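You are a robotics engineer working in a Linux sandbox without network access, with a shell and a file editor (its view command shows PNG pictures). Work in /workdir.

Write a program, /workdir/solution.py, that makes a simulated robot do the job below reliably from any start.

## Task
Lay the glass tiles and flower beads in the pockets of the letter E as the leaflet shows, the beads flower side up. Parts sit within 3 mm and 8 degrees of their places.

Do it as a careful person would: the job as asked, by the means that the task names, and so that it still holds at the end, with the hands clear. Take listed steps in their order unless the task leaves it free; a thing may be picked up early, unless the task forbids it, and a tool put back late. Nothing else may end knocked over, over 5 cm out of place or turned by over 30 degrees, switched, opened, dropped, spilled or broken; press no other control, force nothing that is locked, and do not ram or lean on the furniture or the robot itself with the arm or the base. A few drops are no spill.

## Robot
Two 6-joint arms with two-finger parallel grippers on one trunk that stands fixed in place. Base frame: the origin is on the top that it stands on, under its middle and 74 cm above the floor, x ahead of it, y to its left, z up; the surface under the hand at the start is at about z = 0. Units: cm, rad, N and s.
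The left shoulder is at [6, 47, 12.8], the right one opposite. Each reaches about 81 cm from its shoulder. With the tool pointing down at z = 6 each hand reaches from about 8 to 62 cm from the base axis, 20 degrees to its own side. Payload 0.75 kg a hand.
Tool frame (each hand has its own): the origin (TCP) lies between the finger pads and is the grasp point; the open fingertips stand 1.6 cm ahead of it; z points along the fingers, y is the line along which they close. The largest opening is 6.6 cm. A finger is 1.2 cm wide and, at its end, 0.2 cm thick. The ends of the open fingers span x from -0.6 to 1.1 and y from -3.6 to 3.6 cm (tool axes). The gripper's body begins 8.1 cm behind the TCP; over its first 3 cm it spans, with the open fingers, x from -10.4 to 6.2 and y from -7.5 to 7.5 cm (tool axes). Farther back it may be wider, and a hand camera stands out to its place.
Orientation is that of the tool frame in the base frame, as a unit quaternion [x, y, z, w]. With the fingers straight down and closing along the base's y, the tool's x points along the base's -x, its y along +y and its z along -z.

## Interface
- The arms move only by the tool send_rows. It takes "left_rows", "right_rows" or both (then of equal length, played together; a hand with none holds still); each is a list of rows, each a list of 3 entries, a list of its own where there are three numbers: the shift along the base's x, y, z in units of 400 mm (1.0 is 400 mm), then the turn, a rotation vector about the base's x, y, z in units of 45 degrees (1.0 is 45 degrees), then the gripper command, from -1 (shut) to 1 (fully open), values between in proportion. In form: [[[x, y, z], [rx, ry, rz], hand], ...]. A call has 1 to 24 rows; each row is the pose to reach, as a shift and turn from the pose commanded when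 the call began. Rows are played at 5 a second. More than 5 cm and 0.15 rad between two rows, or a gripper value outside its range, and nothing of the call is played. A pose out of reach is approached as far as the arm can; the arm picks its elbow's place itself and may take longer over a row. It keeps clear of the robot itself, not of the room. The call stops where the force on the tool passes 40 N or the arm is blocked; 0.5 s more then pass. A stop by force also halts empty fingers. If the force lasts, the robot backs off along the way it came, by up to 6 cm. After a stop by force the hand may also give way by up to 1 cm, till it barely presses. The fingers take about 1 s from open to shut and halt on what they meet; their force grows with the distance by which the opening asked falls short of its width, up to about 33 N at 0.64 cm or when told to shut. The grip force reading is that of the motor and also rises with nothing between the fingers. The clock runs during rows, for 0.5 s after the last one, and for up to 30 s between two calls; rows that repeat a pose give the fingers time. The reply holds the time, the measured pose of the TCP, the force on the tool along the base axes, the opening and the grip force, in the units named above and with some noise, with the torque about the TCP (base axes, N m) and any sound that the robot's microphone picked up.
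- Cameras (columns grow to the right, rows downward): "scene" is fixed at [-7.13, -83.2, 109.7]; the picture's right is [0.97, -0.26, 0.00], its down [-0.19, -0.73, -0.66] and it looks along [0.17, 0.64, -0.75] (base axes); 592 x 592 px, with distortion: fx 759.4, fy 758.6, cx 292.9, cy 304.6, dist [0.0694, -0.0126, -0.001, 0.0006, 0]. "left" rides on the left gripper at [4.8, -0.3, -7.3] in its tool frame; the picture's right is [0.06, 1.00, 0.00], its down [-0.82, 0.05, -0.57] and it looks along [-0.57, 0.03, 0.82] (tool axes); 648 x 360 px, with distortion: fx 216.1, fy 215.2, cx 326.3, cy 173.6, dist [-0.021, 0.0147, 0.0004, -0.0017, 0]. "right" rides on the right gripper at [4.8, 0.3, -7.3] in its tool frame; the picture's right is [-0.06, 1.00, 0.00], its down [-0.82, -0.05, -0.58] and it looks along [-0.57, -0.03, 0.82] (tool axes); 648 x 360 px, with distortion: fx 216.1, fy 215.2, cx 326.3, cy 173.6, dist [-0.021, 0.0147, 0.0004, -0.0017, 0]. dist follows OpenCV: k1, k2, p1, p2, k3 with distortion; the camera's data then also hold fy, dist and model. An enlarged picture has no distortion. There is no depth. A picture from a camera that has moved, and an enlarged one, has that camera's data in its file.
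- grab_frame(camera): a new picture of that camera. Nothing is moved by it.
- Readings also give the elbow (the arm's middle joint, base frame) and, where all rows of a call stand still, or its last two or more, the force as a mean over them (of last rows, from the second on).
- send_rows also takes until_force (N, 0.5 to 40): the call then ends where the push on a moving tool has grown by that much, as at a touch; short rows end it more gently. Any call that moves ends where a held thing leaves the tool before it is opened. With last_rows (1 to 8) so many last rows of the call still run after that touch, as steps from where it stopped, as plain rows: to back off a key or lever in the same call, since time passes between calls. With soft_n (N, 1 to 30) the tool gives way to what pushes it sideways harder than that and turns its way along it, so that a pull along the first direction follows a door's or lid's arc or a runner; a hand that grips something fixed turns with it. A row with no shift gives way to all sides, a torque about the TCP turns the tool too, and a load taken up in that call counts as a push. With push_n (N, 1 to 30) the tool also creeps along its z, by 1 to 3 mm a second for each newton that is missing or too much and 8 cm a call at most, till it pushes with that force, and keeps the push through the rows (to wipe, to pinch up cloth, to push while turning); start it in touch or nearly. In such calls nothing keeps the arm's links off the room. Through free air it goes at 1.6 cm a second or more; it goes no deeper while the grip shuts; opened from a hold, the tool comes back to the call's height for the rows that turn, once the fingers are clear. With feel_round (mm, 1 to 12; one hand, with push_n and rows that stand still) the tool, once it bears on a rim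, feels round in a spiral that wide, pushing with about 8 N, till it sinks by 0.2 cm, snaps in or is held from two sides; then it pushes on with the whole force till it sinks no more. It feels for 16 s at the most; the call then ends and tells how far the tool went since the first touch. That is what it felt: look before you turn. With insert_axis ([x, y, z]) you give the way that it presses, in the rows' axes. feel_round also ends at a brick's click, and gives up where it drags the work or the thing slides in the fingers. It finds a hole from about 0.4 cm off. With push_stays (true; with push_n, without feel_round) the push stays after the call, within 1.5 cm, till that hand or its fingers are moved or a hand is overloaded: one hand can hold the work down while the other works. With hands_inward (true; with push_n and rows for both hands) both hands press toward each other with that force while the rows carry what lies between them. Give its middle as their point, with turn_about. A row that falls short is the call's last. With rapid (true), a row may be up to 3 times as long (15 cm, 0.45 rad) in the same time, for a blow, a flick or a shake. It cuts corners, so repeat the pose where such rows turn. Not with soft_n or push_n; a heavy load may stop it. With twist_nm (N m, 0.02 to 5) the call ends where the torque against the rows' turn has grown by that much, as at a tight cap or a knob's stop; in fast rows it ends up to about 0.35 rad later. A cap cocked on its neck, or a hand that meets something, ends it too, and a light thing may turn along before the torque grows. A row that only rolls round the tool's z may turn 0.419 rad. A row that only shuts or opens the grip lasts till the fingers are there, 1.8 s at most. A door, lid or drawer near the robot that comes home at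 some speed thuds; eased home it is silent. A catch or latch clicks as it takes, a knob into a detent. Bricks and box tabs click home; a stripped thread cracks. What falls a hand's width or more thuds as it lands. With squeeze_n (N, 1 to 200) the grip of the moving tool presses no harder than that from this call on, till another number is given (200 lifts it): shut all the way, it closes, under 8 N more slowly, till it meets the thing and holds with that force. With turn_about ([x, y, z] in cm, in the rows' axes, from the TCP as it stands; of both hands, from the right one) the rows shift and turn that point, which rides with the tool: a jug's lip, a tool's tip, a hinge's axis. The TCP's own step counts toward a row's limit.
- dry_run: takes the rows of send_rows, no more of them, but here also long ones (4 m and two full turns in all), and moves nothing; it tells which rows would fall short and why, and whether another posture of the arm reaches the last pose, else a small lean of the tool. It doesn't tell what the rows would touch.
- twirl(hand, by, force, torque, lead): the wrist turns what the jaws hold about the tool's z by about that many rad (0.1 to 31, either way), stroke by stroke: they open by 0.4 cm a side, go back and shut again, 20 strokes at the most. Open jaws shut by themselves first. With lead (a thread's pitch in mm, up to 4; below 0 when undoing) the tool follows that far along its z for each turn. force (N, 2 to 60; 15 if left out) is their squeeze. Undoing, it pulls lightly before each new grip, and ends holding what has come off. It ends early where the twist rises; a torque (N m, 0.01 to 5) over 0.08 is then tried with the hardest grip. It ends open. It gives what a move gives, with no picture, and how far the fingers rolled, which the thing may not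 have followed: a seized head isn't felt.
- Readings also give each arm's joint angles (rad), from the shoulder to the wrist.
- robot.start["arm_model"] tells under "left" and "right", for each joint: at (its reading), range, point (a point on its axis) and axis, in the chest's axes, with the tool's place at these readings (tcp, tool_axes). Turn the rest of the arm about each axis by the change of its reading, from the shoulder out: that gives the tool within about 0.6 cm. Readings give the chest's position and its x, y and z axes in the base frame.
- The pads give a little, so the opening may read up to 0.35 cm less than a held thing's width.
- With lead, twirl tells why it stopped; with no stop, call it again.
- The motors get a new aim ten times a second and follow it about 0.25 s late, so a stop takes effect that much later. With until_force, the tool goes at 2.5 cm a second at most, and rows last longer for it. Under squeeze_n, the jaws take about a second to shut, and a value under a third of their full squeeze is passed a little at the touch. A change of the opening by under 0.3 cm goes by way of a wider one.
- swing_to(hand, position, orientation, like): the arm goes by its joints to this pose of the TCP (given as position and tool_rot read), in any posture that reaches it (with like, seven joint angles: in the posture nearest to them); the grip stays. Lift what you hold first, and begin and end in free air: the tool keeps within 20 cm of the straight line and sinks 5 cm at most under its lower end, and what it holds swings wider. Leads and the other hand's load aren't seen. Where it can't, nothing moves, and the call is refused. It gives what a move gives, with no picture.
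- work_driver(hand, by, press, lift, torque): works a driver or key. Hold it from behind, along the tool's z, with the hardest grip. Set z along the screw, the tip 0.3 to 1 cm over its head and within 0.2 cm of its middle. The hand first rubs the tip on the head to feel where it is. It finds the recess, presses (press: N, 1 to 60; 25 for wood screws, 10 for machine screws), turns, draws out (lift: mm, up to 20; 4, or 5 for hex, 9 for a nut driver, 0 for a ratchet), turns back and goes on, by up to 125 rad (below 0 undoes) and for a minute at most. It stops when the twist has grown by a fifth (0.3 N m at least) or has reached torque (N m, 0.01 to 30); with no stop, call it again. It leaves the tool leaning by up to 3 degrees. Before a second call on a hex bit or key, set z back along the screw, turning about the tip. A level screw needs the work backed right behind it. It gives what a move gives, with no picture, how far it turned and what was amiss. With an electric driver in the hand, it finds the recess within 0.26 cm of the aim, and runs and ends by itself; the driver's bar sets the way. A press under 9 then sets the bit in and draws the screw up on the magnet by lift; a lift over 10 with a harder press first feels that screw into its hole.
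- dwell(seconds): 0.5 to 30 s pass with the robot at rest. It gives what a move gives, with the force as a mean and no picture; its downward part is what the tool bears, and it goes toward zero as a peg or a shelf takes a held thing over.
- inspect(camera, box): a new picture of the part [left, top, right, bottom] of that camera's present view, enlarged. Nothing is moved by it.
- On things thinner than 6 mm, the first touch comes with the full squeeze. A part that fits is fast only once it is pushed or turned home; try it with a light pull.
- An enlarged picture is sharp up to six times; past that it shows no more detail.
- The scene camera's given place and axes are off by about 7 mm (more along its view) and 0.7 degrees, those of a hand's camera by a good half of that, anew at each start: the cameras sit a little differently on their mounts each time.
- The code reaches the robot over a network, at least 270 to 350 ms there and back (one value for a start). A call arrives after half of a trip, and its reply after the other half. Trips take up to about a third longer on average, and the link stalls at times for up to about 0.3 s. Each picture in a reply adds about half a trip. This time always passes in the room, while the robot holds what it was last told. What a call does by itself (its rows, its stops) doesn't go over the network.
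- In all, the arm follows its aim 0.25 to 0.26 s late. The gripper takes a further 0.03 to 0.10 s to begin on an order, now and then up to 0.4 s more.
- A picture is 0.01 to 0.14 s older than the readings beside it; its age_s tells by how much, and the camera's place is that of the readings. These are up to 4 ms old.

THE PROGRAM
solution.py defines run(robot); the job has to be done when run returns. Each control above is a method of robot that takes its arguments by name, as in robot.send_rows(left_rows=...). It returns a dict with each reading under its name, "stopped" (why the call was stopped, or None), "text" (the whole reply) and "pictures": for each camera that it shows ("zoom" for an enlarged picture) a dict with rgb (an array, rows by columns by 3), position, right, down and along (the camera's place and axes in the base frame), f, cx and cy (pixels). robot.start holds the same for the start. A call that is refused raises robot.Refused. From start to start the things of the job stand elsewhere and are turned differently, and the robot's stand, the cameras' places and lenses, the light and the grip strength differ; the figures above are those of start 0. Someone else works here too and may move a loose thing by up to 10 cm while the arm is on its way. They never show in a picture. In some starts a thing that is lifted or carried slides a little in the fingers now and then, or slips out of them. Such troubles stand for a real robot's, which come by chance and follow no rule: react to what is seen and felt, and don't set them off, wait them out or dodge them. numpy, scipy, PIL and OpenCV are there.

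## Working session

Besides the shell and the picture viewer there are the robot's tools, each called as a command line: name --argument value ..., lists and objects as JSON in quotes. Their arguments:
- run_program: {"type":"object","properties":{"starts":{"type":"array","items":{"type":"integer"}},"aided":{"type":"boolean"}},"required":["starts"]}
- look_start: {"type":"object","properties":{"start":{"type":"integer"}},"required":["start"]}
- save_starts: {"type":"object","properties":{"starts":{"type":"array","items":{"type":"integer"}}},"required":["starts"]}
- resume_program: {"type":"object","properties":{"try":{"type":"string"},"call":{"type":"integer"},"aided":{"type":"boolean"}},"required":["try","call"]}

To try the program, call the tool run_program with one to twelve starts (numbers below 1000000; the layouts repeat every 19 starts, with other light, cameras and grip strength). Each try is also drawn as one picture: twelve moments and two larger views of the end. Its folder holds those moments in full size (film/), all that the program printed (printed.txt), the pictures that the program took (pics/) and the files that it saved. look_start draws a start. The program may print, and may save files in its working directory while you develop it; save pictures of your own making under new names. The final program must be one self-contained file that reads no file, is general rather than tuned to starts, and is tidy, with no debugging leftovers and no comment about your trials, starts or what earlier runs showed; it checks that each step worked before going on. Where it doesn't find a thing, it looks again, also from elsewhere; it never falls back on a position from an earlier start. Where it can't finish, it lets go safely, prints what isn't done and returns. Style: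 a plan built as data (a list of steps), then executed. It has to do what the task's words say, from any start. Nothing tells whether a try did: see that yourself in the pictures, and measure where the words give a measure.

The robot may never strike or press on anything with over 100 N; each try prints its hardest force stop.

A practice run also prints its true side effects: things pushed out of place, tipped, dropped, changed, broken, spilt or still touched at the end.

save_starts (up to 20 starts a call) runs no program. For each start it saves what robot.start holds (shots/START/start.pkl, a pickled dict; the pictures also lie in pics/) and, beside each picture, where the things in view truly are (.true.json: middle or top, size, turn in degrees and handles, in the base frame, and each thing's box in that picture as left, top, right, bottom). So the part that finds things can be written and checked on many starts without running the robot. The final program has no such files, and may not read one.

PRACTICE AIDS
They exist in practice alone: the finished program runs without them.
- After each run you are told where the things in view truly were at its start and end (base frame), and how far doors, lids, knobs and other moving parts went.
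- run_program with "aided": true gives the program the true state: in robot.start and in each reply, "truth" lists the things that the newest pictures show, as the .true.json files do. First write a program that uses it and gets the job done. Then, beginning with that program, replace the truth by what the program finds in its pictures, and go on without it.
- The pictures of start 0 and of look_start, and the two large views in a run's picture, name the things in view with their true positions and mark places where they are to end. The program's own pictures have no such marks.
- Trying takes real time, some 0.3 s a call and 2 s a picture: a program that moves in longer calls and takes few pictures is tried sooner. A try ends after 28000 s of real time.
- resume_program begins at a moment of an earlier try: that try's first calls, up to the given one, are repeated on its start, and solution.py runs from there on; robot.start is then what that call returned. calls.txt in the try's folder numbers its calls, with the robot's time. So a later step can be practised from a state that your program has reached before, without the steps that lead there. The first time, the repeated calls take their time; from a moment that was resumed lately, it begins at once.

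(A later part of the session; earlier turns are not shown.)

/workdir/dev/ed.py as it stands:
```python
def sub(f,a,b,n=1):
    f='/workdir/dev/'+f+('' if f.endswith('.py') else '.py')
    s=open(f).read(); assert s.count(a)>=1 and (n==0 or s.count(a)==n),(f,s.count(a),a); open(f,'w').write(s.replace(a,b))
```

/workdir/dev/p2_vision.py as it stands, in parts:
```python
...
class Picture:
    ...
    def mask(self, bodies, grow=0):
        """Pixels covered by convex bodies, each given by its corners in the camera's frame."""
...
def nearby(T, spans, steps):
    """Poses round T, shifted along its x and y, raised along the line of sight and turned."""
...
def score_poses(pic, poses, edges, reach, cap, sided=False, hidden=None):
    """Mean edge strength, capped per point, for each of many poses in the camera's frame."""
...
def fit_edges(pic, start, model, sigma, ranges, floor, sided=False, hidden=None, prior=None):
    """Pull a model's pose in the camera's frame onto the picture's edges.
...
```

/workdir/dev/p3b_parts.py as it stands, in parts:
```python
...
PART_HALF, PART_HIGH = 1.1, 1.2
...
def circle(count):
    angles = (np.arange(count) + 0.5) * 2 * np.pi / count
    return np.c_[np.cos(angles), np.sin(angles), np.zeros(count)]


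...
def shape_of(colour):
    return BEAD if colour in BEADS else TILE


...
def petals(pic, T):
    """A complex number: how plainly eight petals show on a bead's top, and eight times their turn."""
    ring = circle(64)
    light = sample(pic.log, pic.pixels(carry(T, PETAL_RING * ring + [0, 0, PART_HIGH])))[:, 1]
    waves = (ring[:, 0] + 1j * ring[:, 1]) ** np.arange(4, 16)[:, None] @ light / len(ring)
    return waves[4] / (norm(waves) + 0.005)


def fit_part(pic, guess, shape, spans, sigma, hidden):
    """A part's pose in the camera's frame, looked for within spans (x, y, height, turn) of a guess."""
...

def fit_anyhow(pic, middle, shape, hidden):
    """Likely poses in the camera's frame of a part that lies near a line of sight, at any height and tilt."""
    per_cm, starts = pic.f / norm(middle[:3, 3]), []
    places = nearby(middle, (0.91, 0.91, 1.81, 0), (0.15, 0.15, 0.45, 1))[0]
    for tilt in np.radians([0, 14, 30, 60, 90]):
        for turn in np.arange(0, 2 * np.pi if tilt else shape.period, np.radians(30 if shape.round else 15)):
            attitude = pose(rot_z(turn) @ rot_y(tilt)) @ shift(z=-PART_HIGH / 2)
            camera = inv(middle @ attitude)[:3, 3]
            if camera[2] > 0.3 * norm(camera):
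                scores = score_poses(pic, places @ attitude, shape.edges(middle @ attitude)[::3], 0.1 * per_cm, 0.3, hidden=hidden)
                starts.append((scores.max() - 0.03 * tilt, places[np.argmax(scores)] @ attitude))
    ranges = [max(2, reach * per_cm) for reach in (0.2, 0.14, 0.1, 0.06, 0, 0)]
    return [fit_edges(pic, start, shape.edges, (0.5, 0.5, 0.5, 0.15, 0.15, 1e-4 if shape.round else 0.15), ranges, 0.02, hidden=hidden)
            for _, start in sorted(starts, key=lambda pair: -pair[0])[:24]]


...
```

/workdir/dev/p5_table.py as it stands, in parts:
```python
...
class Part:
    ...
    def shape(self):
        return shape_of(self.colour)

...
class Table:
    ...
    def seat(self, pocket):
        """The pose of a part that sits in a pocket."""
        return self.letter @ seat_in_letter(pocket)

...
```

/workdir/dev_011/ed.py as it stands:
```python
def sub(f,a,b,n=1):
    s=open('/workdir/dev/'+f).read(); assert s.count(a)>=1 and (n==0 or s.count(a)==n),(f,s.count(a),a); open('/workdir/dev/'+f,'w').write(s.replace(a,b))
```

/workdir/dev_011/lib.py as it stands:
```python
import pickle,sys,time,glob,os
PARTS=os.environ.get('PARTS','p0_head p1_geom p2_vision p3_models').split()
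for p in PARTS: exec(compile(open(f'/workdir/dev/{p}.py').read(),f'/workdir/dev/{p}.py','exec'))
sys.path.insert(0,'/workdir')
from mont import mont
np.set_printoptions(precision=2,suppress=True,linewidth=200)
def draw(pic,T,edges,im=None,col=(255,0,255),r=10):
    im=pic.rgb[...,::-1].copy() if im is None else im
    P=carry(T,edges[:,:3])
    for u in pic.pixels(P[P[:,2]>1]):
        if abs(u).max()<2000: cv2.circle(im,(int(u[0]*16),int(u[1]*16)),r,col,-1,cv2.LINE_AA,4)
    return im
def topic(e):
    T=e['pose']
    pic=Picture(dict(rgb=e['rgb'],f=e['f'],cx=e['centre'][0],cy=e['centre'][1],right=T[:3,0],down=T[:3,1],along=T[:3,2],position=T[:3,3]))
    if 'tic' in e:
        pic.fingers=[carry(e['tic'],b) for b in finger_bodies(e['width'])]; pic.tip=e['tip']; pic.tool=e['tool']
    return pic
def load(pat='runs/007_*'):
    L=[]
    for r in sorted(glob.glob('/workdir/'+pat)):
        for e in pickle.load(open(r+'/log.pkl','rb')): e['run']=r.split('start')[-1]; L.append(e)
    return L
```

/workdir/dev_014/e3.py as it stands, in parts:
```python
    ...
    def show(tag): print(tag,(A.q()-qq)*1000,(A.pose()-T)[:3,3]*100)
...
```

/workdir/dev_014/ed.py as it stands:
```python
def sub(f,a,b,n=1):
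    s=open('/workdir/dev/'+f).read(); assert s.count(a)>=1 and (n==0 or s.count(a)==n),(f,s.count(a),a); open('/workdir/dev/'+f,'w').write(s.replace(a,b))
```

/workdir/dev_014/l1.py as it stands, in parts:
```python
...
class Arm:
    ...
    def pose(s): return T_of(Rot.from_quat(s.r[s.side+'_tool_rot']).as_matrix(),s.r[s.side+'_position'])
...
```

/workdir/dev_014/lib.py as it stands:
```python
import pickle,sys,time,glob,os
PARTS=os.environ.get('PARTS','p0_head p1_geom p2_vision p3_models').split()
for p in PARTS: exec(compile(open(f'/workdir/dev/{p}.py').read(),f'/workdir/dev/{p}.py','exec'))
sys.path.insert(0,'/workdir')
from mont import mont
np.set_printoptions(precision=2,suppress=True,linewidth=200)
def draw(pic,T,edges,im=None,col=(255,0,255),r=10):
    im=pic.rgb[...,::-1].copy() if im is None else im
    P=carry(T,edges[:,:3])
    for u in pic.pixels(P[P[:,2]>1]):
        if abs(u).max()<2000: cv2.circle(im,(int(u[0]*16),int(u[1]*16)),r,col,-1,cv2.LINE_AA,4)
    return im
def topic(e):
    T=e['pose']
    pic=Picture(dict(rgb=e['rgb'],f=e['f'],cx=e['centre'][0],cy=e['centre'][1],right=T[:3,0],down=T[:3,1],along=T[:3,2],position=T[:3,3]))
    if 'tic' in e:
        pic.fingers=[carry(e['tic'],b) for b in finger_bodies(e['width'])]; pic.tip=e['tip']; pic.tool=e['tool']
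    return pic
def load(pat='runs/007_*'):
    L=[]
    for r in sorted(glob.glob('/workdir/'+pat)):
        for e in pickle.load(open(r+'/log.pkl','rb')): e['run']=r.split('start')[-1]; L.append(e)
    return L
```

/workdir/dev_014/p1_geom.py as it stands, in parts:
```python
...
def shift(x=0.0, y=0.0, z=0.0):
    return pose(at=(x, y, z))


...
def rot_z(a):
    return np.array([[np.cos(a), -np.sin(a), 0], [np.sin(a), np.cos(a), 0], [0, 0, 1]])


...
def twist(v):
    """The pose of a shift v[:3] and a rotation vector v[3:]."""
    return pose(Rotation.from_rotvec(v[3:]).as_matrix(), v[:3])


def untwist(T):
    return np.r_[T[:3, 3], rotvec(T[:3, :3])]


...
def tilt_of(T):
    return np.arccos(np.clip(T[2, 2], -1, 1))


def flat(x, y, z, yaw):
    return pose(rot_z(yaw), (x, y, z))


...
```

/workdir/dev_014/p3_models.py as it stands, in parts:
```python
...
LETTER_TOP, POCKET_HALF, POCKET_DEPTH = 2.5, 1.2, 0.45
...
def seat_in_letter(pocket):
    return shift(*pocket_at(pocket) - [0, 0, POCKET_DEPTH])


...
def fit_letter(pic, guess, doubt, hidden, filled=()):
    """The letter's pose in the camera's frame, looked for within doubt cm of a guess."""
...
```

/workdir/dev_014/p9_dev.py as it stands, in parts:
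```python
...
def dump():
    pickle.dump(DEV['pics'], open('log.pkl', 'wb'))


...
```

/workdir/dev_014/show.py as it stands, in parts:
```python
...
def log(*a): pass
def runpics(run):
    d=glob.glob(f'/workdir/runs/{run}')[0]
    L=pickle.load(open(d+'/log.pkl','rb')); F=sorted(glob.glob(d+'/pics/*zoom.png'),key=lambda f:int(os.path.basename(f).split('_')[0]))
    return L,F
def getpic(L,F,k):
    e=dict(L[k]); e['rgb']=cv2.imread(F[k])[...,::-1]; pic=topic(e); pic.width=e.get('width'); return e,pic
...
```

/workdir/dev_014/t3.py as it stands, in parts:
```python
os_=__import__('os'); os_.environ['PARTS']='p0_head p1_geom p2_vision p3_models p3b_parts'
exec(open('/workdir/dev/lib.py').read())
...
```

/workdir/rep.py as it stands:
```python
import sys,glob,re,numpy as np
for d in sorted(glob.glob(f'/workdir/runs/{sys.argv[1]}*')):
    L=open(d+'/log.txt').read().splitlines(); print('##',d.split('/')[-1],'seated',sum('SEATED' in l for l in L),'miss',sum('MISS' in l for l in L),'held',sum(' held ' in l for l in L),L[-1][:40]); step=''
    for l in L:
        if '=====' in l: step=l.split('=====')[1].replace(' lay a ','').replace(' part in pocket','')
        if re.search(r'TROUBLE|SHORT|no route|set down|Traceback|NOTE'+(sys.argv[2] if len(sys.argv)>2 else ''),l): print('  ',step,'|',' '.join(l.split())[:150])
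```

run_program --starts '[4,2]' --aided true

```text
start 4: the program ran to its end; ended at 3901 s after 2772 calls; force stops 0; side effects: none; picture: runs/015_start4/film.png
truly, at the start (base frame, cm): pocketed ee letter middle [30.7, -1.6, 1.3], turned -93.0 degrees; glass tile middle [15.7, 8.4, 0.6], turned 178.0 degrees; glass tile middle [23.8, 37.2, 0.6], turned 87.0 degrees; glass tile middle [39.7, 16.0, 0.6], turned 177.0 degrees; flower bead middle [23.8, 15.0, 1.0], turned 142.0 degrees; glass tile middle [33.1, 36.2, 0.6], turned -65.0 degrees; glass tile middle [19.3, 26.9, 1.0], turned 122.0 degrees; flower bead middle [38.3, 23.9, 0.6], turned 169.0 degrees; glass tile middle [32.5, 16.7, 1.0], turned -47.0 degrees; glass tile middle [30.5, -15.7, 1.0], turned -20.0 degrees; flower bead middle [15.3, -36.9, 0.6], turned -178.0 degrees; glass tile middle [32.7, -37.1, 0.6], turned 66.0 degrees; glass tile middle [11.1, -30.2, 0.6], turned 146.0 degrees; glass tile middle [15.2, 0.4, 0.6], turned -57.0 degrees; glass tile middle [42.1, -30.6, 0.6], turned -96.0 degrees; glass tile middle [4.9, -13.3, 0.6], turned 143.0 degrees
truly, at the end (base frame, cm): pocketed ee letter middle [31.1, -1.5, 1.3], turned -91.0 degrees; glass tile middle [40.1, 2.8, 2.7], turned 178.0 degrees; glass tile middle [34.1, 3.0, 2.7], turned -2.0 degrees; glass tile middle [22.2, 3.3, 2.7], turned 179.0 degrees; flower bead middle [21.9, -5.7, 2.7], turned 133.0 degrees; glass tile middle [25.6, 3.1, 2.9], turned -1.0 degrees; glass tile middle [40.1, -0.2, 2.7], turned 89.0 degrees; flower bead middle [31.0, 2.9, 2.9], turned -135.0 degrees; glass tile middle [37.2, 2.9, 2.7], turned -1.0 degrees; glass tile middle [31.1, -3.0, 2.7], turned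 -1.0 degrees; flower bead middle [31.0, -6.1, 2.7], turned -137.0 degrees; glass tile middle [22.2, 0.3, 2.7], turned 179.0 degrees; glass tile middle [31.1, 0.0, 2.7], turned 179.0 degrees; glass tile middle [40.1, -3.3, 2.7], turned -1.0 degrees; glass tile middle [28.2, 3.0, 2.7], turned -1.0 degrees; glass tile middle [22.1, -2.8, 2.7], turned 179.0 degrees
Could not lay a white part in pocket (5, 0): no white part is to be seen.
Could not check all the pockets: no white part is to be seen.
Not done: the white part for row 6, column 1 is not in its pocket.

start 2: the program ran to its end; ended at 3054 s after 2133 calls; force stops 0; side effects: none; picture: runs/015_start2/film.png
truly, at the start (base frame, cm): pocketed ee letter middle [40.6, 0.4, 1.3], turned -81.0 degrees; glass tile middle [23.3, -1.8, 0.6], turned -124.0 degrees; glass tile middle [9.3, 8.6, 0.6], turned 140.0 degrees; glass tile middle [50.1, -14.5, 0.6], turned 130.0 degrees; flower bead middle [17.7, -1.6, 0.6], turned 78.0 degrees; glass tile middle [30.3, 36.0, 0.6], turned 47.0 degrees; glass tile middle [19.6, 21.7, 0.6], turned -19.0 degrees; flower bead middle [47.5, 27.1, 0.6], turned 114.0 degrees; glass tile middle [15.9, 31.3, 0.6], turned -146.0 degrees; glass tile middle [43.6, -36.7, 0.6], turned 75.0 degrees; flower bead middle [32.0, -12.9, 1.0], turned 147.0 degrees; glass tile middle [46.5, -19.6, 0.6], turned 1.0 degrees; glass tile middle [36.9, -13.4, 1.0], turned -9.0 degrees; glass tile middle [18.6, -17.6, 0.6], turned 115.0 degrees; glass tile middle [16.0, -30.4, 0.6], turned -77.0 degrees; glass tile middle [11.0, -26.2, 0.6], turned -42.0 degrees
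truly, at the end (base frame, cm): pocketed ee letter middle [40.9, 0.7, 1.3], turned -82.0 degrees; glass tile middle [49.2, 6.4, 2.7], turned -172.0 degrees; glass tile middle [49.6, 3.5, 2.7], turned -172.0 degrees; glass tile middle [41.0, -0.7, 2.7], turned 98.0 degrees; flower bead middle [50.3, -2.6, 2.7], turned 98.0 degrees; glass tile middle [45.9, 6.0, 2.9], turned 97.0 degrees; glass tile middle [43.2, 5.6, 2.7], turned 9.0 degrees; flower bead middle [40.2, 5.2, 2.7], turned 143.0 degrees; glass tile middle [40.5, 2.2, 2.9], turned -172.0 degrees; glass tile middle [32.2, -2.3, 2.9], turned -173.0 degrees; flower bead middle [41.5, -3.8, 2.7], turned -127.0 degrees; glass tile middle [37.3, 4.8, 2.7], turned 98.0 degrees; glass tile middle [34.1, 6.0, 3.1], turned 151.0 degrees; glass tile middle [49.9, 0.5, 2.7], turned 8.0 degrees; glass tile middle [31.8, 0.9, 2.7], turned 9.0 degrees; glass tile middle [31.4, 3.8, 2.7], turned 8.0 degrees
Could not lay a white part in pocket (5, 0): no white part is to be seen.
Could not check all the pockets: no white part is to be seen.
Not done: the white part for row 2, column 1 is not in its pocket.
Not done: the white part for row 6, column 1 is not in its pocket.
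```

```bash
cd /workdir && python3 rep.py 015_start4 | grep -v "NOTE search" | cut -c1-170 | head -150
```

```text
## 015_start4 seated 132 miss 110 held 54 3900.4 p810 cpu 294.09
   green (0, 0) | 86.1 p15 NOTE INJECT over [40.78 3.23 4.93] 0.00
   green (0, 0) | 86.1 p15 TROUBLE injected slip
   green (0, 0) | 102.7 p18 NOTE examine green [41.4 2.4 2.4] 0.93 [40.61 3.18 3.08] [ 0.17 87.29]
   green (0, 0) | 115.9 p21 set down [13. -6. 0.] 0.51 [53.48 -1.44 0.62 -0.19 0.22] 0.00
   green (0, 2) | 189.7 p38 NOTE INJECT over [40.07 -3.89 4.37] 0.00
   green (0, 2) | 189.7 p38 TROUBLE injected slip
   green (0, 2) | 205.9 p41 NOTE examine green [40. -3.8 2.4] 0.79 [39.75 -3.95 2.87] [ 13.9 176.98]
   green (0, 2) | 224.1 p45 set down [ 10. -12. 0.] 0.06 [35.28 1.46 0.61 0.06 0.01] 0.00
   green (3, 2) | 296.7 p66 NOTE INJECT rim
   green (3, 2) | 299.8 p67 TROUBLE injection passed the check
   green (6, 0) | 320.1 p72 NOTE INJECT transit [22.08 3.67 5.18] 0.00
   green (6, 0) | 320.1 p72 TROUBLE injected slip
   green (6, 0) | 348.9 p75 NOTE examine green [20.2 1.2 2.4] 0.40 [20.86 2.22 1.22] [ 1.79 35.34]
   green (6, 0) | 359.3 p77 NOTE examine green [36. -5.8 2.4] 0.35 [36.06 -6.68 3.98] [62.07 -2.95]
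   green (6, 0) | 381.0 p79 NOTE examine green [28.2 -0.2 2.4] 0.42 [27.81 -0.35 2.72] [59.75 -2.99]
   green (6, 0) | 406.2 p82 NOTE examine green [20.4 2.2 2.4] 0.38 [21.29 2.15 1.18] [61.75 34.63]
   green (6, 0) | 416.9 p84 NOTE examine green [36.6 -1.6 2.4] 0.40 [36.85 -0.75 1.18] [ 2.33 -93.68]
   green (6, 0) | 438.7 p86 NOTE examine green [28.2 -0.6 2.4] 0.46 [27.93 -0.13 0.87] [ 7.96 -4.58]
   green (6, 2) | 507.9 p102 NOTE INJECT transit [14.94 -0.21 5.47] 0.00
   green (6, 2) | 507.9 p102 TROUBLE injected slip
   green (6, 2) | 536.2 p105 NOTE examine green [15. -0.2 2.4] 0.87 [15.03 -0.35 0.65] [ 0.75 55.16]
   green (6, 2) | 552.8 p109 set down [10. -9. 0.] 0.02 [38.34 1.47 0.53 0.06 0. ] 0.00
   yellow (0, 1) | 625.1 p127 NOTE INJECT transit [39.78 -0.68 5.2 ] 0.00
   yellow (0, 1) | 625.1 p127 TROUBLE injected slip
   yellow (0, 1) | 648.4 p130 NOTE examine yellow [40.6 -1.2 2.4] 0.71 [40.21 -1.18 3.14] [ 17.94 141.36]
   yellow (0, 1) | 670.6 p133 set down [10. -9. 0.] 0.68 [55.89 -1.5 0.67 -0.13 0.09] 0.00
   yellow (2, 0) | 753.3 p150 NOTE INJECT over [34.14 3.97 4.84] 0.00
   yellow (2, 0) | 753.3 p150 TROUBLE injected slip
   yellow (2, 0) | 770.0 p153 NOTE examine yellow [33.8 4. 2.4] 0.89 [33.27 3.96 3.13] [ 1.04 167.82]
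   yellow (2, 0) | 781.1 p156 set down [10. 15. 0.] 0.06 [32.13 -1.45 0.36 -0.18 0.01] 0.00
   yellow (4, 0) | 858.1 p174 NOTE INJECT over [27.75 3.12 4.37] 0.00
   yellow (4, 0) | 858.1 p174 TROUBLE injected slip
   yellow (4, 0) | 881.1 p177 NOTE examine yellow [28. 3. 2.4] 0.89 [27.72 2.89 2.9 ] [15.19 0.77]
   yellow (4, 0) | 901.5 p180 NOTE poor hold
   yellow (4, 0) | 901.5 p180 set down [10. -9. 0.] 0.03 [38.25 1.47 0.66 0.06 0.01] 0.00
   yellow (6, 1) | 982.3 p204 NOTE INJECT over [22.48 -0.3 4.46] 0.00
   yellow (6, 1) | 982.3 p204 TROUBLE injected slip
   yellow (6, 1) | 1010.8 p207 NOTE examine yellow [22.4 -0.4 2.4] 0.93 [22.52 -0.12 3.13] [ 21.8 -116.58]
   yellow (6, 1) | 1026.3 p211 NOTE poor hold
   yellow (6, 1) | 1026.3 p211 set down [ 10. -15. 0.] 0.02 [32.26 1.45 0.61 0.09 -0.06] 0.00
   blue (3, 0) | 1101.8 p231 NOTE INJECT rim
   blue (3, 0) | 1105.3 p232 NOTE unconfirmed (3, 0)
   blue (3, 0) | 1107.6 p233 TROUBLE injection passed the check
   blue (3, 3) | 1132.8 p238 NOTE INJECT over [32.06 -5.57 4.8 ] 0.00
   blue (3, 3) | 1132.8 p238 TROUBLE injected slip
   blue (3, 3) | 1149.2 p241 NOTE examine blue [31.8 -5.4 2.4] 0.80 [32.09 -5.66 3.09] [ 0.68 -59.94]
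   blue (3, 3) | 1161.3 p244 set down [ 10. -15. 0.] 0.05 [32.4 1.45 0.8 -0.03 0.4 ] 0.00
   blue (3, 3) | 1203.7 p255 NOTE unconfirmed (3, 3)
   red (0, 3) | 1230.1 p264 NOTE INJECT rim
   red (0, 3) | 1233.3 p265 NOTE unconfirmed (0, 3)
   red (0, 3) | 1235.5 p266 NOTE unconfirmed (0, 3)
   red (0, 3) | 1240.0 p267 NOTE unconfirmed (0, 3)
   red (0, 3) | 1240.0 p267 TROUBLE the part does not sit in its pocket
   red (0, 3) | 1251.3 p270 NOTE examine red [40. -6.2 2.4] 0.71 [39.62 -6.53 2.87] [ 14.15 -90.31]
   red (0, 3) | 1268.6 p273 set down [ 19. -33. 0.] 0.07 [19.12 0.82 0.52 0.03 -0.26] 0.00
   red (6, 3) | 1351.8 p297 NOTE INJECT rim
   red (6, 3) | 1355.5 p298 NOTE unconfirmed (6, 3)
   red (6, 3) | 1366.1 p299 NOTE unconfirmed (6, 3)
   red (6, 3) | 1370.7 p300 NOTE unconfirmed (6, 3)
   red (6, 3) | 1370.7 p300 TROUBLE the part does not sit in its pocket
   red (6, 3) | 1381.5 p303 NOTE examine red [22. -5.4 2.4] 0.51 [21.76 -5.78 3.02] [ 11.86 -178.37]
   red (6, 3) | 1400.4 p306 NOTE second descent
   red (6, 3) | 1408.5 p308 NOTE poor hold
   red (6, 3) | 1408.5 p308 set down [19. 33. 0.] 0.02 [19.13 -0.82 0.59 0. 0.14] 0.00
   red (6, 3) | 1416.5 p310 NOTE poor hold
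   white (1, 0) | 1475.7 p324 NOTE INJECT transit [38.19 24.44 5.83] 0.00
   white (1, 0) | 1475.7 p324 TROUBLE injected slip
   white (1, 0) | 1489.6 p327 NOTE examine white [31. 20.2 2.4] 0.16 [30.57 19.23 4.32] [ 55.77 -112.29]
   white (1, 0) | 1504.5 p329 NOTE examine white [44.8 29.4 2.4] 0.03 [45.15 29.34 4.3 ] [17.48 58.37]
   white (1, 0) | 1514.6 p331 NOTE examine white [33.2 17.6 2.4] 0.81 [32.53 16.78 1.03] [ 0.45 132.03]
   white (1, 0) | 1528.5 p334 set down [10. 15. 0.] 0.14 [32.38 -1.45 0.54 -0.15 -0.01] 0.00
   white (3, 1) | 1597.6 p350 NOTE INJECT transit [ 10.67 -30.48 5.61] 0.00
   white (3, 1) | 1597.6 p350 TROUBLE injected slip
   white (3, 1) | 1611.8 p353 NOTE examine white [ 12.4 -22.4 2.4] 0.15 [ 12.95 -21.64 1.54] [ 11.61 -120.27]
   white (3, 1) | 1622.1 p355 NOTE examine white [ 11.6 -34.6 2.4] 0.25 [ 11.7 -33.65 3.51] [32.38 60.6 ]
   white (3, 1) | 1632.8 p357 NOTE examine white [ 10. -32. 2.4] 0.91 [ 9.66 -32. 0.63] [ 1.24 145.21]
   white (3, 1) | 1644.9 p360 set down [ 10. -15. 0.] 0.04 [32.28 1.45 0.7 0.1 -0.21] 0.00
   white (5, 0) | 1703.3 p376 TROUBLE the part is not where it was
   white (5, 0) | 1722.1 p378 TROUBLE the part is not where it was
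   white (5, 0) | 1761.3 p387 NOTE INJECT rim
   white (5, 0) | 1764.9 p388 NOTE unconfirmed (5, 0)
   white (5, 0) | 1767.9 p389 NOTE unconfirmed (5, 0)
   white (5, 0) | 1778.1 p390 NOTE unconfirmed (5, 0)
   white (5, 0) | 1778.1 p390 TROUBLE the part does not sit in its pocket
   white (5, 0) | 1801.2 p393 NOTE examine white [26.2 1.6 2.4] 0.49 [25.17 2.77 4.32] [13.45 -1.32]
   white (5, 0) | 1811.7 p395 NOTE examine white [29.4 -2. 2.4] 0.30 [29.82 -1.62 0.88] [ 60.54 116.37]
   white (5, 0) | 1822.7 p397 NOTE examine white [29.4 -4.6 2.4] 0.25 [29.7 -5.09 3.12] [ 62.18 134.99]
   white (5, 0) | 1847.2 p400 NOTE examine white [20.2 -0.8 2.4] 0.27 [21.14 -1.52 0.76] [59.29 91.7 ]
   white (5, 0) | 1857.8 p402 NOTE examine white [29.4 -2. 2.4] 0.30 [29.98 -1.87 2.38] [ 61.46 104.74]
   white (5, 0) | 1868.2 p404 NOTE examine white [29.4 -4.6 2.4] 0.26 [29.41 -4.97 3.75] [58.72 88.75]
   white (5, 0) | 2062.3 p449 TROUBLE no white part is to be seen
   white (5, 0) | 2074.3 p452 NOTE examine white [34.6 -2.2 2.4] 0.34 [33.97 -1.31 3.81] [ 4.47 -1.2 ]
   white (5, 0) | 2090.4 p454 NOTE examine white [33. 1. 2.4] 0.34 [32.16 -0.48 0.3 ] [ 64.7 179.25]
   white (5, 0) | 2106.5 p456 NOTE examine white [29. -4.8 2.4] 0.32 [29.89 -4.88 3.96] [59.8 88.61]
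   white (5, 0) | 2130.5 p459 NOTE examine white [29.4 -1.6 2.4] 0.32 [29.66 -1.37 2.7 ] [ 61.28 -74.66]
   white (5, 0) | 2141.1 p461 NOTE examine white [29.2 -4.6 2.4] 0.26 [29.66 -4.47 0.73] [ 62.22 118.63]
   white (5, 0) | 2157.1 p463 NOTE examine white [38.2 -1.8 2.4] 0 [0. 0. 0.6] [ 0. -0.]
   white (5, 0) | 2355.6 p508 TROUBLE no white part is to be seen
   white (5, 0) | 2367.9 p511 NOTE examine white [29. -4.6 2.4] 0.39 [29.85 -3.84 0.34] [58.46 -1.51]
   white (5, 0) | 2378.2 p513 NOTE examine white [34.8 -1.6 2.4] 0.36 [34.12 -0.75 2.41] [ 30.83 -92.71]
   white (5, 0) | 2393.3 p515 NOTE examine white [30.4 9.8 2.4] 0.19 [30.63 9.44 0.69] [ 21.29 179.32]
   white (5, 0) | 2414.4 p518 NOTE examine white [29.4 -4.4 2.4] 0.28 [29.76 -4.35 1.11] [ 63.3 108.97]
   white (5, 0) | 2435.7 p520 NOTE examine white [29.4 -1.6 2.4] 0.28 [30.33 -1.97 0.31] [ 58.72 -30.55]
   white (5, 0) | 2451.6 p522 NOTE examine white [38.2 -1.8 2.4] 0.19 [39.58 -2.29 1.02] [ 13.8 136.45]
   white (5, 0) | 2650.0 p567 TROUBLE no white part is to be seen
    check all the pockets | 2691.5 p572 NOTE unconfirmed (3, 2)
    check all the pockets | 2694.8 p573 NOTE unconfirmed (3, 2)
    check all the pockets | 2732.0 p580 NOTE examine white [34.8 -1.6 2.4] 0.37 [33.61 -0.82 3.77] [31.43 -1.2 ]
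    check all the pockets | 2742.5 p582 NOTE examine white [29.4 -4.8 2.4] 0.29 [29.67 -4.42 0.83] [ 59.41 117.27]
    check all the pockets | 2757.7 p584 NOTE examine white [33. 0.8 2.4] 0.40 [31.65 -0.03 3.77] [ 53.51 177.52]
    check all the pockets | 2776.5 p587 NOTE examine white [29.4 -1.4 2.4] 0.50 [29.79 -2.01 0.94] [66.49 -1.97]
    check all the pockets | 2776.5 p587 TROUBLE the part is out of reach
    check all the pockets | 2817.5 p591 NOTE unconfirmed (3, 2)
    check all the pockets | 2821.0 p592 NOTE unconfirmed (3, 2)
    check all the pockets | 2838.1 p595 NOTE unconfirmed (3, 0)
    check all the pockets | 2841.3 p596 NOTE unconfirmed (3, 0)
    check all the pockets | 2858.2 p599 TROUBLE the part has another colour than it seemed to
    check all the pockets | 2898.1 p603 NOTE unconfirmed (3, 2)
    check all the pockets | 2901.4 p604 NOTE unconfirmed (3, 2)
    check all the pockets | 2905.8 p605 NOTE unconfirmed (3, 2)
    check all the pockets | 2905.8 p605 TROUBLE the part does not sit in its pocket
    check all the pockets | 2953.6 p611 NOTE examine green [31.2 -3. 2.4] 0.83 [30.99 -2.79 2.89] [16.34 -1.76]
    check all the pockets | 2971.5 p615 set down [ 10. -18. 0.] 0.21 [29.3 1.43 0.67 0.12 -0.26] 0.00
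    check all the pockets | 3028.2 p630 NOTE unconfirmed (3, 0)
    check all the pockets | 3238.0 p680 TROUBLE no white part is to be seen
    check all the pockets | 3291.6 p689 NOTE examine white [29.2 -4.4 2.4] 0.25 [30.28 -5.46 3.86] [ 60.97 118.28]
    check all the pockets | 3302.0 p691 NOTE examine white [35. -1.6 2.4] 0.36 [34.19 -0.95 4.22] [ 8.28 -1.8 ]
    check all the pockets | 3312.8 p693 NOTE examine white [38.4 0.6 2.4] 0.26 [39.67 0.91 0.56] [ 59.47 137.26]
    check all the pockets | 3337.4 p696 NOTE examine white [38.4 -1.8 2.4] 0.23 [39.57 -2.17 0.84] [10.03 48.8 ]
    check all the pockets | 3348.5 p698 NOTE examine white [ 28.2 -12.2 2.4] 0.17 [ 28.57 -11.9 0.28] [59.26 25.6 ]
    check all the pockets | 3363.5 p700 NOTE examine white [33.8 0.8 2.4] 0.31 [33.97 0.65 4.1 ] [ 14.41 -179.75]
    check all the pockets | 3562.3 p745 TROUBLE no white part is to be seen
    check all the pockets | 3616.9 p754 NOTE examine white [29.2 -4.6 2.4] 0.28 [29.99 -5.2 0.7 ] [ 57.61 -74.94]
    check all the pockets | 3628.2 p756 NOTE examine white [34.8 -1.6 2.4] 0.34 [34.17 -0.99 4.46] [ 8.23 177.91]
    check all the pockets | 3644.4 p758 NOTE examine white [30.4 9.8 2.4] 0.22 [30.15 9.37 0.24] [16.04 92.43]
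    check all the pockets | 3664.7 p761 NOTE examine white [29.6 -1.4 2.4] 0.39 [28.68 -0.35 3.23] [ 60.65 179.63]
    check all the pockets | 3686.9 p763 NOTE examine white [38.4 -1.8 2.4] 0.21 [39.77 -2.13 1.08] [ 13.36 137.17]
    check all the pockets | 3698.6 p765 NOTE examine white [29.4 -5. 2.4] 0.26 [29.81 -4.12 0.81] [ 59.13 -134.63]
    check all the pockets | 3895.9 p810 TROUBLE no white part is to be seen
```

```bash
cd /workdir && python3 rep.py 015_start2 | grep -v -E "NOTE search|injected slip|set down|examine white" | cut -c1-150 | head -70; grep -E "p(67|232|233|388|389|390) SEATED" runs/015_start4/log.txt; python3 dev/show.py 015_start4 3 0.85 67r 233r 388r 391r 392r 393r
```

```text
## 015_start2 seated 128 miss 63 held 35 3054.2 p628 cpu 225.48
    calibrate the right hand | 38.2 p7 TROUBLE the letter had been moved
   green (0, 0) | 103.7 p20 NOTE INJECT rim
   green (0, 0) | 106.7 p21 TROUBLE injection passed the check
   green (0, 2) | 122.1 p25 NOTE poor hold
   green (0, 2) | 128.8 p27 NOTE poor hold
   green (0, 2) | 160.1 p31 NOTE INJECT transit [49.72 0.17 5.41] 0.00
   green (0, 2) | 181.1 p34 NOTE examine green [50. 0.2 2.4] 0.70 [49.74 0.25 2.62] [0.14 9.21]
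   green (3, 2) | 199.1 p38 NOTE INJECT transit [ 50.25 -14.72 5.03] 0.00
   green (3, 2) | 214.9 p41 NOTE examine green [ 49.4 -14.6 2.4] 0.87 [ 49.83 -14.12 0.55] [ 1.93 40.92]
   green (6, 0) | 298.8 p60 NOTE INJECT rim
   green (6, 0) | 301.8 p61 NOTE unconfirmed (6, 0)
   green (6, 0) | 311.6 p62 TROUBLE injection passed the check
   green (6, 2) | 353.8 p73 NOTE INJECT rim
   green (6, 2) | 357.0 p74 NOTE unconfirmed (6, 2)
   green (6, 2) | 359.8 p75 TROUBLE injection passed the check
   yellow (0, 1) | 392.9 p81 NOTE INJECT rim
   yellow (0, 1) | 396.5 p82 NOTE unconfirmed (0, 1)
   yellow (0, 1) | 400.8 p83 NOTE unconfirmed (0, 1)
   yellow (0, 1) | 405.4 p84 NOTE unconfirmed (0, 1)
   yellow (0, 1) | 405.4 p84 TROUBLE the part does not sit in its pocket
   yellow (0, 1) | 417.1 p87 NOTE examine yellow [49.2 3.8 2.4] 0.81 [48.94 3.78 3.1 ] [0.02 9.52]
   yellow (0, 1) | 433.7 p90 NOTE second descent
   yellow (2, 0) | 521.2 p111 NOTE INJECT rim
   yellow (2, 0) | 524.2 p112 TROUBLE injection passed the check
   yellow (4, 0) | 548.3 p116 NOTE INJECT transit [ 45.69 -12.17 6.34] 0.00
   yellow (4, 0) | 562.7 p119 NOTE examine yellow [ 45.4 -12.6 2.4] 0.84 [ 45.28 -12.44 0.6 ] [ 2.5 -141.11]
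   yellow (6, 1) | 662.5 p140 NOTE INJECT rim
   yellow (6, 1) | 665.6 p141 TROUBLE injection passed the check
   blue (3, 0) | 698.5 p149 NOTE INJECT rim
   blue (3, 0) | 702.1 p150 TROUBLE injection passed the check
   blue (3, 3) | 730.0 p155 NOTE INJECT over [41.63 -4.02 4.4 ] 0.00
   blue (3, 3) | 746.9 p158 NOTE examine blue [41.8 -3.8 2.4] 0.69 [41.97 -3.77 2.82] [ 17.21 -151.5 ]
   red (0, 3) | 822.8 p177 NOTE INJECT transit [46.6 -0.93 5.88] 0.00
   red (0, 3) | 835.1 p180 NOTE examine red [45.8 -1.6 2.4] 0.74 [46.59 -0.7 0.5 ] [ 1.13 -149.88]
   red (0, 3) | 850.4 p184 NOTE poor hold
   red (6, 3) | 931.7 p206 NOTE INJECT rim
   red (6, 3) | 934.9 p207 NOTE unconfirmed (6, 3)
   red (6, 3) | 937.7 p208 NOTE unconfirmed (6, 3)
   red (6, 3) | 942.2 p209 TROUBLE injection passed the check
   white (1, 0) | 971.2 p216 NOTE INJECT rim
   white (1, 0) | 974.4 p217 TROUBLE injection passed the check
   white (3, 1) | 997.3 p223 NOTE INJECT rim
   white (3, 1) | 1000.8 p224 NOTE unconfirmed (3, 1)
   white (3, 1) | 1005.0 p225 TROUBLE injection passed the check
   white (5, 0) | 1032.2 p230 NOTE INJECT over [35.56 3.99 4.77] 0.00
   white (5, 0) | 1259.4 p275 TROUBLE no white part is to be seen
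   white (5, 0) | 1457.4 p311 TROUBLE no white part is to be seen
   white (5, 0) | 1674.8 p353 TROUBLE no white part is to be seen
   white (5, 0) | 1870.0 p389 TROUBLE no white part is to be seen
   white (5, 0) | 2080.4 p431 TROUBLE no white part is to be seen
    check all the pockets | 2107.0 p435 NOTE unconfirmed (0, 0)
    check all the pockets | 2110.8 p436 NOTE unconfirmed (0, 0)
    check all the pockets | 2120.8 p439 NOTE unconfirmed (6, 0)
    check all the pockets | 2124.2 p440 NOTE unconfirmed (6, 0)
    check all the pockets | 2129.1 p441 NOTE unconfirmed (6, 0)
    check all the pockets | 2129.1 p441 TROUBLE the part does not sit in its pocket
    check all the pockets | 2155.4 p445 NOTE unconfirmed (0, 0)
    check all the pockets | 2159.2 p446 NOTE unconfirmed (0, 0)
    check all the pockets | 2174.1 p450 NOTE examine green [31.4 3.6 2.4] 0.76 [31.37 3.74 2.86] [ 13.7 -82.08]
    check all the pockets | 2401.3 p503 TROUBLE no white part is to be seen
    check all the pockets | 2428.1 p507 NOTE unconfirmed (0, 0)
    check all the pockets | 2432.0 p508 NOTE unconfirmed (0, 0)
    check all the pockets | 2435.8 p509 NOTE unconfirmed (0, 0)
    check all the pockets | 2435.8 p509 TROUBLE the part does not sit in its pocket
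    check all the pockets | 2466.7 p515 NOTE examine green [49.2 6. 2.4] 0.76 [49.05 6.67 3.22] [ 16.46 -79.41]
    check all the pockets | 2480.6 p518 NOTE second descent
    check all the pockets | 2560.2 p535 NOTE unconfirmed (1, 0)
    check all the pockets | 2563.5 p536 NOTE unconfirmed (1, 0)
    check all the pockets | 2568.0 p537 NOTE unconfirmed (1, 0)
 299.8 p67 SEATED? (3, 2) green 0.76 0.59 [-1.49  0.4   0.    0.   -0.    1.23] 0.07 4.84
1105.3 p232 SEATED? (3, 0) blue 0.50 0.42 [-0.22 -0.27 -0.   -0.    0.   -0.  ] 0.40 -2.14
1107.6 p233 SEATED? (3, 0) blue 0.60 0.54 [ 0.67  0.11  0.   -0.   -0.   -0.  ] 0.92 0.59
1764.9 p388 SEATED? (5, 0) white 0.67 0.56 [ 0.68 -2.25  0.   -0.   -0.   -0.03] 0.26 -0.99
1767.9 p389 SEATED? (5, 0) white 0.61 0.54 [ 0.48  3.1  -0.   -0.01  0.    0.6 ] 0.09 -12.79
1778.1 p390 SEATED? (5, 0) white 0.67 0.55 [ 0.4   3.33 -0.   -0.   -0.    0.43] 0.18 20.84
```

View /workdir/pics/v.png

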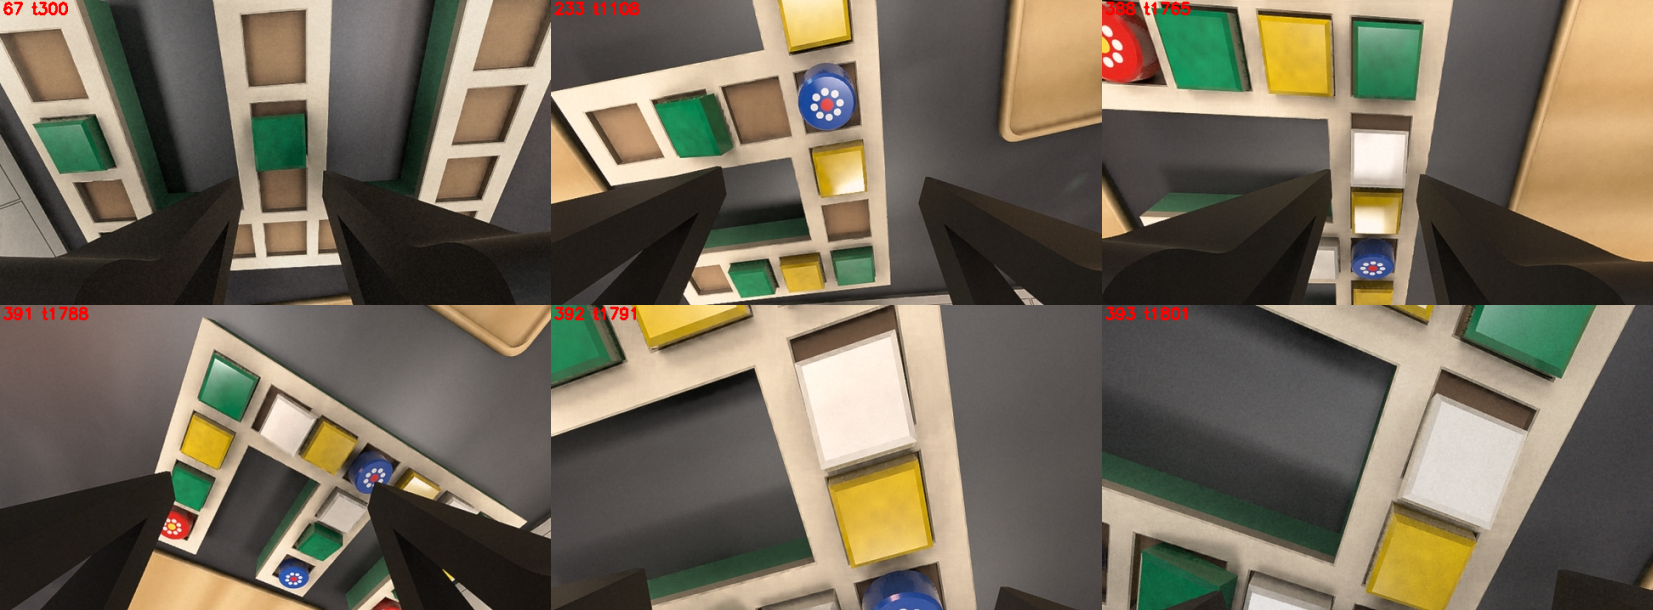

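```bash
cd /workdir && python3 rep.py 015_start2 | grep -v -E "NOTE search|injected slip|set down|examine white" | cut -c1-150 | tail -n +71 | head; nproc; cat > dev/t_seat.py <<'EOF'
exec(open('/workdir/dev/show.py').read().split("if __name__")[0])
import re
from multiprocessing import Pool
cv2.setNumThreads(1)
COLOURS={p:c for c,ps in [('green', [(0, 0), (0, 2), (3, 2), (6, 0), (6, 2)]),('yellow', [(0, 1), (2, 0), (4, 0), (6, 1)]),('blue', [(3, 0), (3, 3)]), ('red', [(0, 3), (6, 3)]),('white', [(1, 0), (3, 1), (5, 0)])] for p in ps}
BAD={'015_start4':{(3,2):(67,612),(3,0):(232,999),(5,0):(388,999),(0,3):(265,271),(6,3):(298,304)},
     '015_start2':{(0,0):(21,516),(6,0):(61,451),(6,2):(74,999),(1,0):(217,999),(3,1):(224,999),(0,1):(82,88),(6,3):(0,0)}}
def cases(run):
    out=[]
    for l in open(f'/workdir/runs/{run}/log.txt'):
        m=re.match(r'\s*[\d.]+ p(\d+) SEATED\? \((\d), (\d)\)',l)
        if m:
            k,p=int(m[1]),(int(m[2]),int(m[3])); a,b=BAD.get(run,{}).get(p,(-1,-1))
            if (a,b)!=(0,0): out.append((run,k,p,a<=k<b))
    return out
CACHE={}
def prep(run,k,p):
    if run not in CACHE: CACHE[run]=runpics(run)
    e,pic=getpic(*CACHE[run],k)
    fit=fit_letter(pic,inv(pic.pose)@e['letter'],0.5,pic.mask(pic.fingers,3),e['filled'])
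    return pic,fit.pose@seat_in_letter(p),shape_of(COLOURS[p]),pic.mask(pic.fingers,2)
def one(c):
    run,k,p,bad=c; pic,seat,shape,hidden=prep(run,k,p)
    return test(pic,seat,shape,hidden)
def test(pic,seat,shape,hidden):
    flatfit=fit_part(pic, seat, shape.sunk, (0.15, 0.15, 0, 0.12), (0.1, 0.1, 0.002, 0.002, 0.002, 0.1), hidden)
    model=shape.sunk.details
    base=flatfit.pose@flat(0,0,0,np.angle(petals(pic,flatfit.pose))/8 if shape.round else 0)
    ranges=(3,2,2); fine=max(1.0,0.03*pic.f/norm(seat[:3,3]))
    f0=fit_edges(pic,base,model,(0.05,0.05,0.02,0.003,0.003,0.05),ranges,0.02,hidden=hidden)
    best=None
    for a in np.arange(8)*np.pi/4:
        T=pose(base[:3,:3],seat[:3,3])@shift(z=0.22+PART_HIGH)@twist([0,0,0,0.23*np.cos(a),0.23*np.sin(a),0])@shift(z=-PART_HIGH)
        poses=nearby(T,(0.5,0.5,0,0.0 if shape.round else 0.13),(0.06,0.06,1,0.06))[0]
        s=score_poses(pic,poses,model(T),1.3*fine,0.2,hidden=hidden)
        f=fit_edges(pic,poses[np.argmax(s)],model,(0.2,0.2,0.02,0.01,0.01,0.05),ranges,0.02,hidden=hidden)
        if best is None or f.score>best.score: best=f
    free=[fit_edges(pic,f.pose,model,(0.3,0.3,0.1,0.2,0.2,0.1),(3,2,2,2,2),0.02,hidden=hidden) for f in (f0,best)]
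    fr=max(free,key=lambda f:f.score)
    view=inv(seat)[:3,3]
    return f0.score,best.score,fr.score,np.degrees(tilt_of(inv(seat)@fr.pose)),np.degrees(tilt_of(inv(seat)@best.pose)),pic.f/norm(view),np.degrees(np.arccos(view[2]/norm(view)))
if __name__=='__main__':
    C=sum([cases(r) for r in sys.argv[1:]],[])
    with Pool() as P: R=np.array(P.map(one,C,8))
    pickle.dump((C,R),open('/tmp/seat.pkl','wb'))
    bad=np.array([c[3] for c in C]); col=np.array([COLOURS[c[2]] for c in C])
    for c in sorted(set(col)):
        for b in (False,True):
            r=R[(bad==b)&(col==c)]
            if len(r): print(c,b,len(r),'d',np.quantile(r[:,0]-r[:,1],[0,.05,.25,.5,.75,.95,1]),'s0',np.quantile(r[:,0],[0,.05,.5,.95,1]),'tilt',np.quantile(r[:,3],[0,.05,.5,.95,1]).round())
EOF
time python3 dev/t_seat.py 015_start4 015_start2
```

```text
    check all the pockets | 2568.0 p537 TROUBLE the part does not sit in its pocket
    check all the pockets | 2781.8 p578 TROUBLE no white part is to be seen
    check all the pockets | 3049.4 p628 TROUBLE no white part is to be seen
2
blue False 21 d [0.08 0.11 0.13 0.25 0.29 0.34 0.35] s0 [0.74 0.74 0.77 0.82 0.83] tilt [0. 0. 1. 3. 3.]
blue True 16 d [-0.4  -0.35 -0.31 -0.24 -0.14 -0.13 -0.11] s0 [0.43 0.44 0.56 0.69 0.72] tilt [13. 13. 14. 15. 15.]
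green False 53 d [-0.02  0.03  0.09  0.15  0.18  0.29  0.33] s0 [0.64 0.68 0.76 0.87 0.92] tilt [ 0.  0.  1.  3. 10.]
green True 40 d [-0.34 -0.32 -0.25 -0.16 -0.09 -0.02 -0.  ] s0 [0.4  0.42 0.52 0.59 0.64] tilt [ 3. 11. 14. 19. 20.]
red False 23 d [-0.07  0.17  0.2   0.28  0.33  0.35  0.38] s0 [0.44 0.75 0.81 0.86 0.87] tilt [0. 0. 1. 2. 6.]
red True 6 d [-0.3  -0.29 -0.27 -0.17 -0.11 -0.09 -0.09] s0 [0.42 0.43 0.57 0.67 0.68] tilt [13. 13. 16. 17. 17.]
white False 14 d [0.02 0.03 0.06 0.14 0.17 0.19 0.2 ] s0 [0.62 0.62 0.74 0.86 0.86] tilt [1. 1. 2. 3. 4.]
white True 19 d [-0.47 -0.37 -0.23 -0.16 -0.14 -0.09 -0.06] s0 [0.33 0.42 0.55 0.59 0.62] tilt [14. 15. 15. 17. 18.]
yellow False 54 d [-0.02 -0.01  0.06  0.09  0.13  0.21  0.24] s0 [0.55 0.62 0.74 0.82 0.85] tilt [ 0.  0.  1.  5. 14.]
yellow True 3 d [-0.3  -0.29 -0.21 -0.11 -0.11 -0.11 -0.11] s0 [0.42 0.42 0.46 0.46 0.46] tilt [12. 12. 12. 14. 14.]
real	0m39.224s
user	1m7.992s
sys	0m8.942s
```

```bash
cd /workdir && python3 - <<'EOF'
exec(open('dev/ed.py').read())
sub('p3b_parts','''def fit_anyhow(''','''def fit_seated(pic, seat, shape, hidden):
    """The fit of a part that lies flat in a pocket, or None if it looks as if one side rested on the rim."""
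    fine, model, fits = max(1.0, 0.03 * pic.f / norm(seat[:3, 3])), shape.sunk.edges, []
    for axis in np.vstack([np.zeros(3), circle(8) @ rot_z(np.pi / 8)]):
        lifted = PART_HIGH + POCKET_DEPTH / 2 * norm(axis)
        guess = seat @ twist(np.r_[0, 0, lifted, 0.23 * axis]) @ shift(z=-PART_HIGH)
        poses = nearby(guess, (0.5, 0.5, 0, 0.13 * (not shape.round)), (0.06, 0.06, 1, 0.06))[0]
        start = poses[np.argmax(score_poses(pic, poses, model(guess), 1.3 * fine, 0.2, hidden=hidden))]
        sigma = (0.2, 0.2, 0.02, 0.005, 0.005, 1e-4 if shape.round else 0.05)
        fits.append(fit_edges(pic, start, model, sigma, (3, 2, 2), 0.02, hidden=hidden))
    free = fit_edges(pic, fits[0].pose, model, (0.3, 0.3, 0.1, 0.2, 0.2, sigma[5]), (3, 2, 2, 2, 2), 0.02, hidden=hidden)
    lead = fits[0].score - max(fit.score for fit in fits[1:])
    DEV['seat'] = (fits[0].score, lead, np.degrees(tilt_of(inv(seat) @ free.pose)))  # DEV
    return fits[0] if lead > 0.02 and tilt_of(inv(seat) @ free.pose) < 0.12 else None


def fit_anyhow(''')
EOF
cat > dev/t_seat2.py <<'EOF'
exec(open('/workdir/dev/t_seat.py').read().split("def test(")[0])
DEV={}
def test(pic,seat,shape,hidden):
    f=fit_seated(pic,seat,shape,hidden)
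    off=np.abs(untwist(inv(seat)@f.pose)) if f else np.zeros(6)
    return (*DEV['seat'],f is not None,max(off[:2]),off[5],f.share if f else 0, abs(petals(pic,f.pose)) if f else 0)
if __name__=='__main__':
    C=sum([cases(r) for r in sys.argv[1:]],[])
    with Pool() as P: R=np.array(P.map(one,C,8))
    pickle.dump((C,R),open('/tmp/seat.pkl','wb'))
    bad=np.array([c[3] for c in C]); col=np.array([COLOURS[c[2]] for c in C])
    for c in sorted(set(col)):
        for b in (False,True):
            r=R[(bad==b)&(col==c)]
            if len(r): print(c,b,len(r),'passed',int(r[:,3].sum()),'lead',np.quantile(r[:,1],[0,.05,.25,.5,.75,.95,1]),'s0',np.quantile(r[:,0],[0,.05,.5,.95,1]),'tilt',np.quantile(r[:,2],[0,.05,.5,.95,1]).round(),'off',r[:,4].max().round(2))
    for c,r in zip(C,R):
        if c[3] and r[1]>-0.02: print(c,r)
EOF
time python3 dev/t_seat2.py 015_start4 015_start2 014_start0 014_start6 014_start12
```

```text
blue False 34 passed 32 lead [-0.11  0.03  0.1   0.15  0.2   0.27  0.3 ] s0 [0.45 0.59 0.7  0.79 0.8 ] tilt [0. 0. 1. 2. 9.] off 0.08
blue True 16 passed 0 lead [-0.25 -0.24 -0.23 -0.2  -0.19 -0.16 -0.15] s0 [0.4  0.43 0.5  0.56 0.59] tilt [ 4.  6. 12. 13. 13.] off 0.0
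green False 84 passed 75 lead [-0.11 -0.02  0.07  0.12  0.17  0.24  0.31] s0 [0.41 0.56 0.75 0.88 0.93] tilt [0. 0. 1. 4. 6.] off 0.2
green True 40 passed 0 lead [-0.32 -0.31 -0.25 -0.18 -0.13 -0.05 -0.  ] s0 [0.31 0.35 0.51 0.57 0.62] tilt [ 1.  1.  6. 14. 16.] off 0.0
red False 38 passed 36 lead [-0.07  0.03  0.13  0.2   0.24  0.3   0.34] s0 [0.23 0.61 0.73 0.82 0.86] tilt [0. 0. 1. 3. 4.] off 0.31
red True 6 passed 0 lead [-0.28 -0.27 -0.23 -0.18 -0.17 -0.15 -0.15] s0 [0.3  0.32 0.43 0.49 0.5 ] tilt [2. 2. 5. 8. 8.] off 0.0
white False 34 passed 25 lead [-0.39 -0.18  0.02  0.08  0.17  0.19  0.2 ] s0 [0.28 0.4  0.66 0.86 0.86] tilt [ 0.  0.  2.  7. 17.] off 0.12
white True 19 passed 0 lead [-0.38 -0.33 -0.24 -0.19 -0.14 -0.1  -0.03] s0 [0.35 0.45 0.53 0.58 0.62] tilt [1. 1. 3. 7. 7.] off 0.0
yellow False 80 passed 71 lead [-0.13 -0.02  0.05  0.08  0.13  0.18  0.24] s0 [0.41 0.55 0.73 0.81 0.85] tilt [0. 0. 1. 4. 6.] off 0.39
yellow True 3 passed 0 lead [-0.08 -0.08 -0.07 -0.05 -0.04 -0.02 -0.02] s0 [0.49 0.5  0.55 0.66 0.68] tilt [4. 4. 4. 5. 5.] off 0.0
('015_start2', 82, (0, 1), True) [ 0.55 -0.02  4.26  0.    0.    0.    0.    0.  ]
('015_start2', 447, (0, 0), True) [ 0.56 -0.    2.18  0.    0.    0.    0.    0.  ]
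real	0m50.743s
user	1m26.869s
sys	0m13.523s
```

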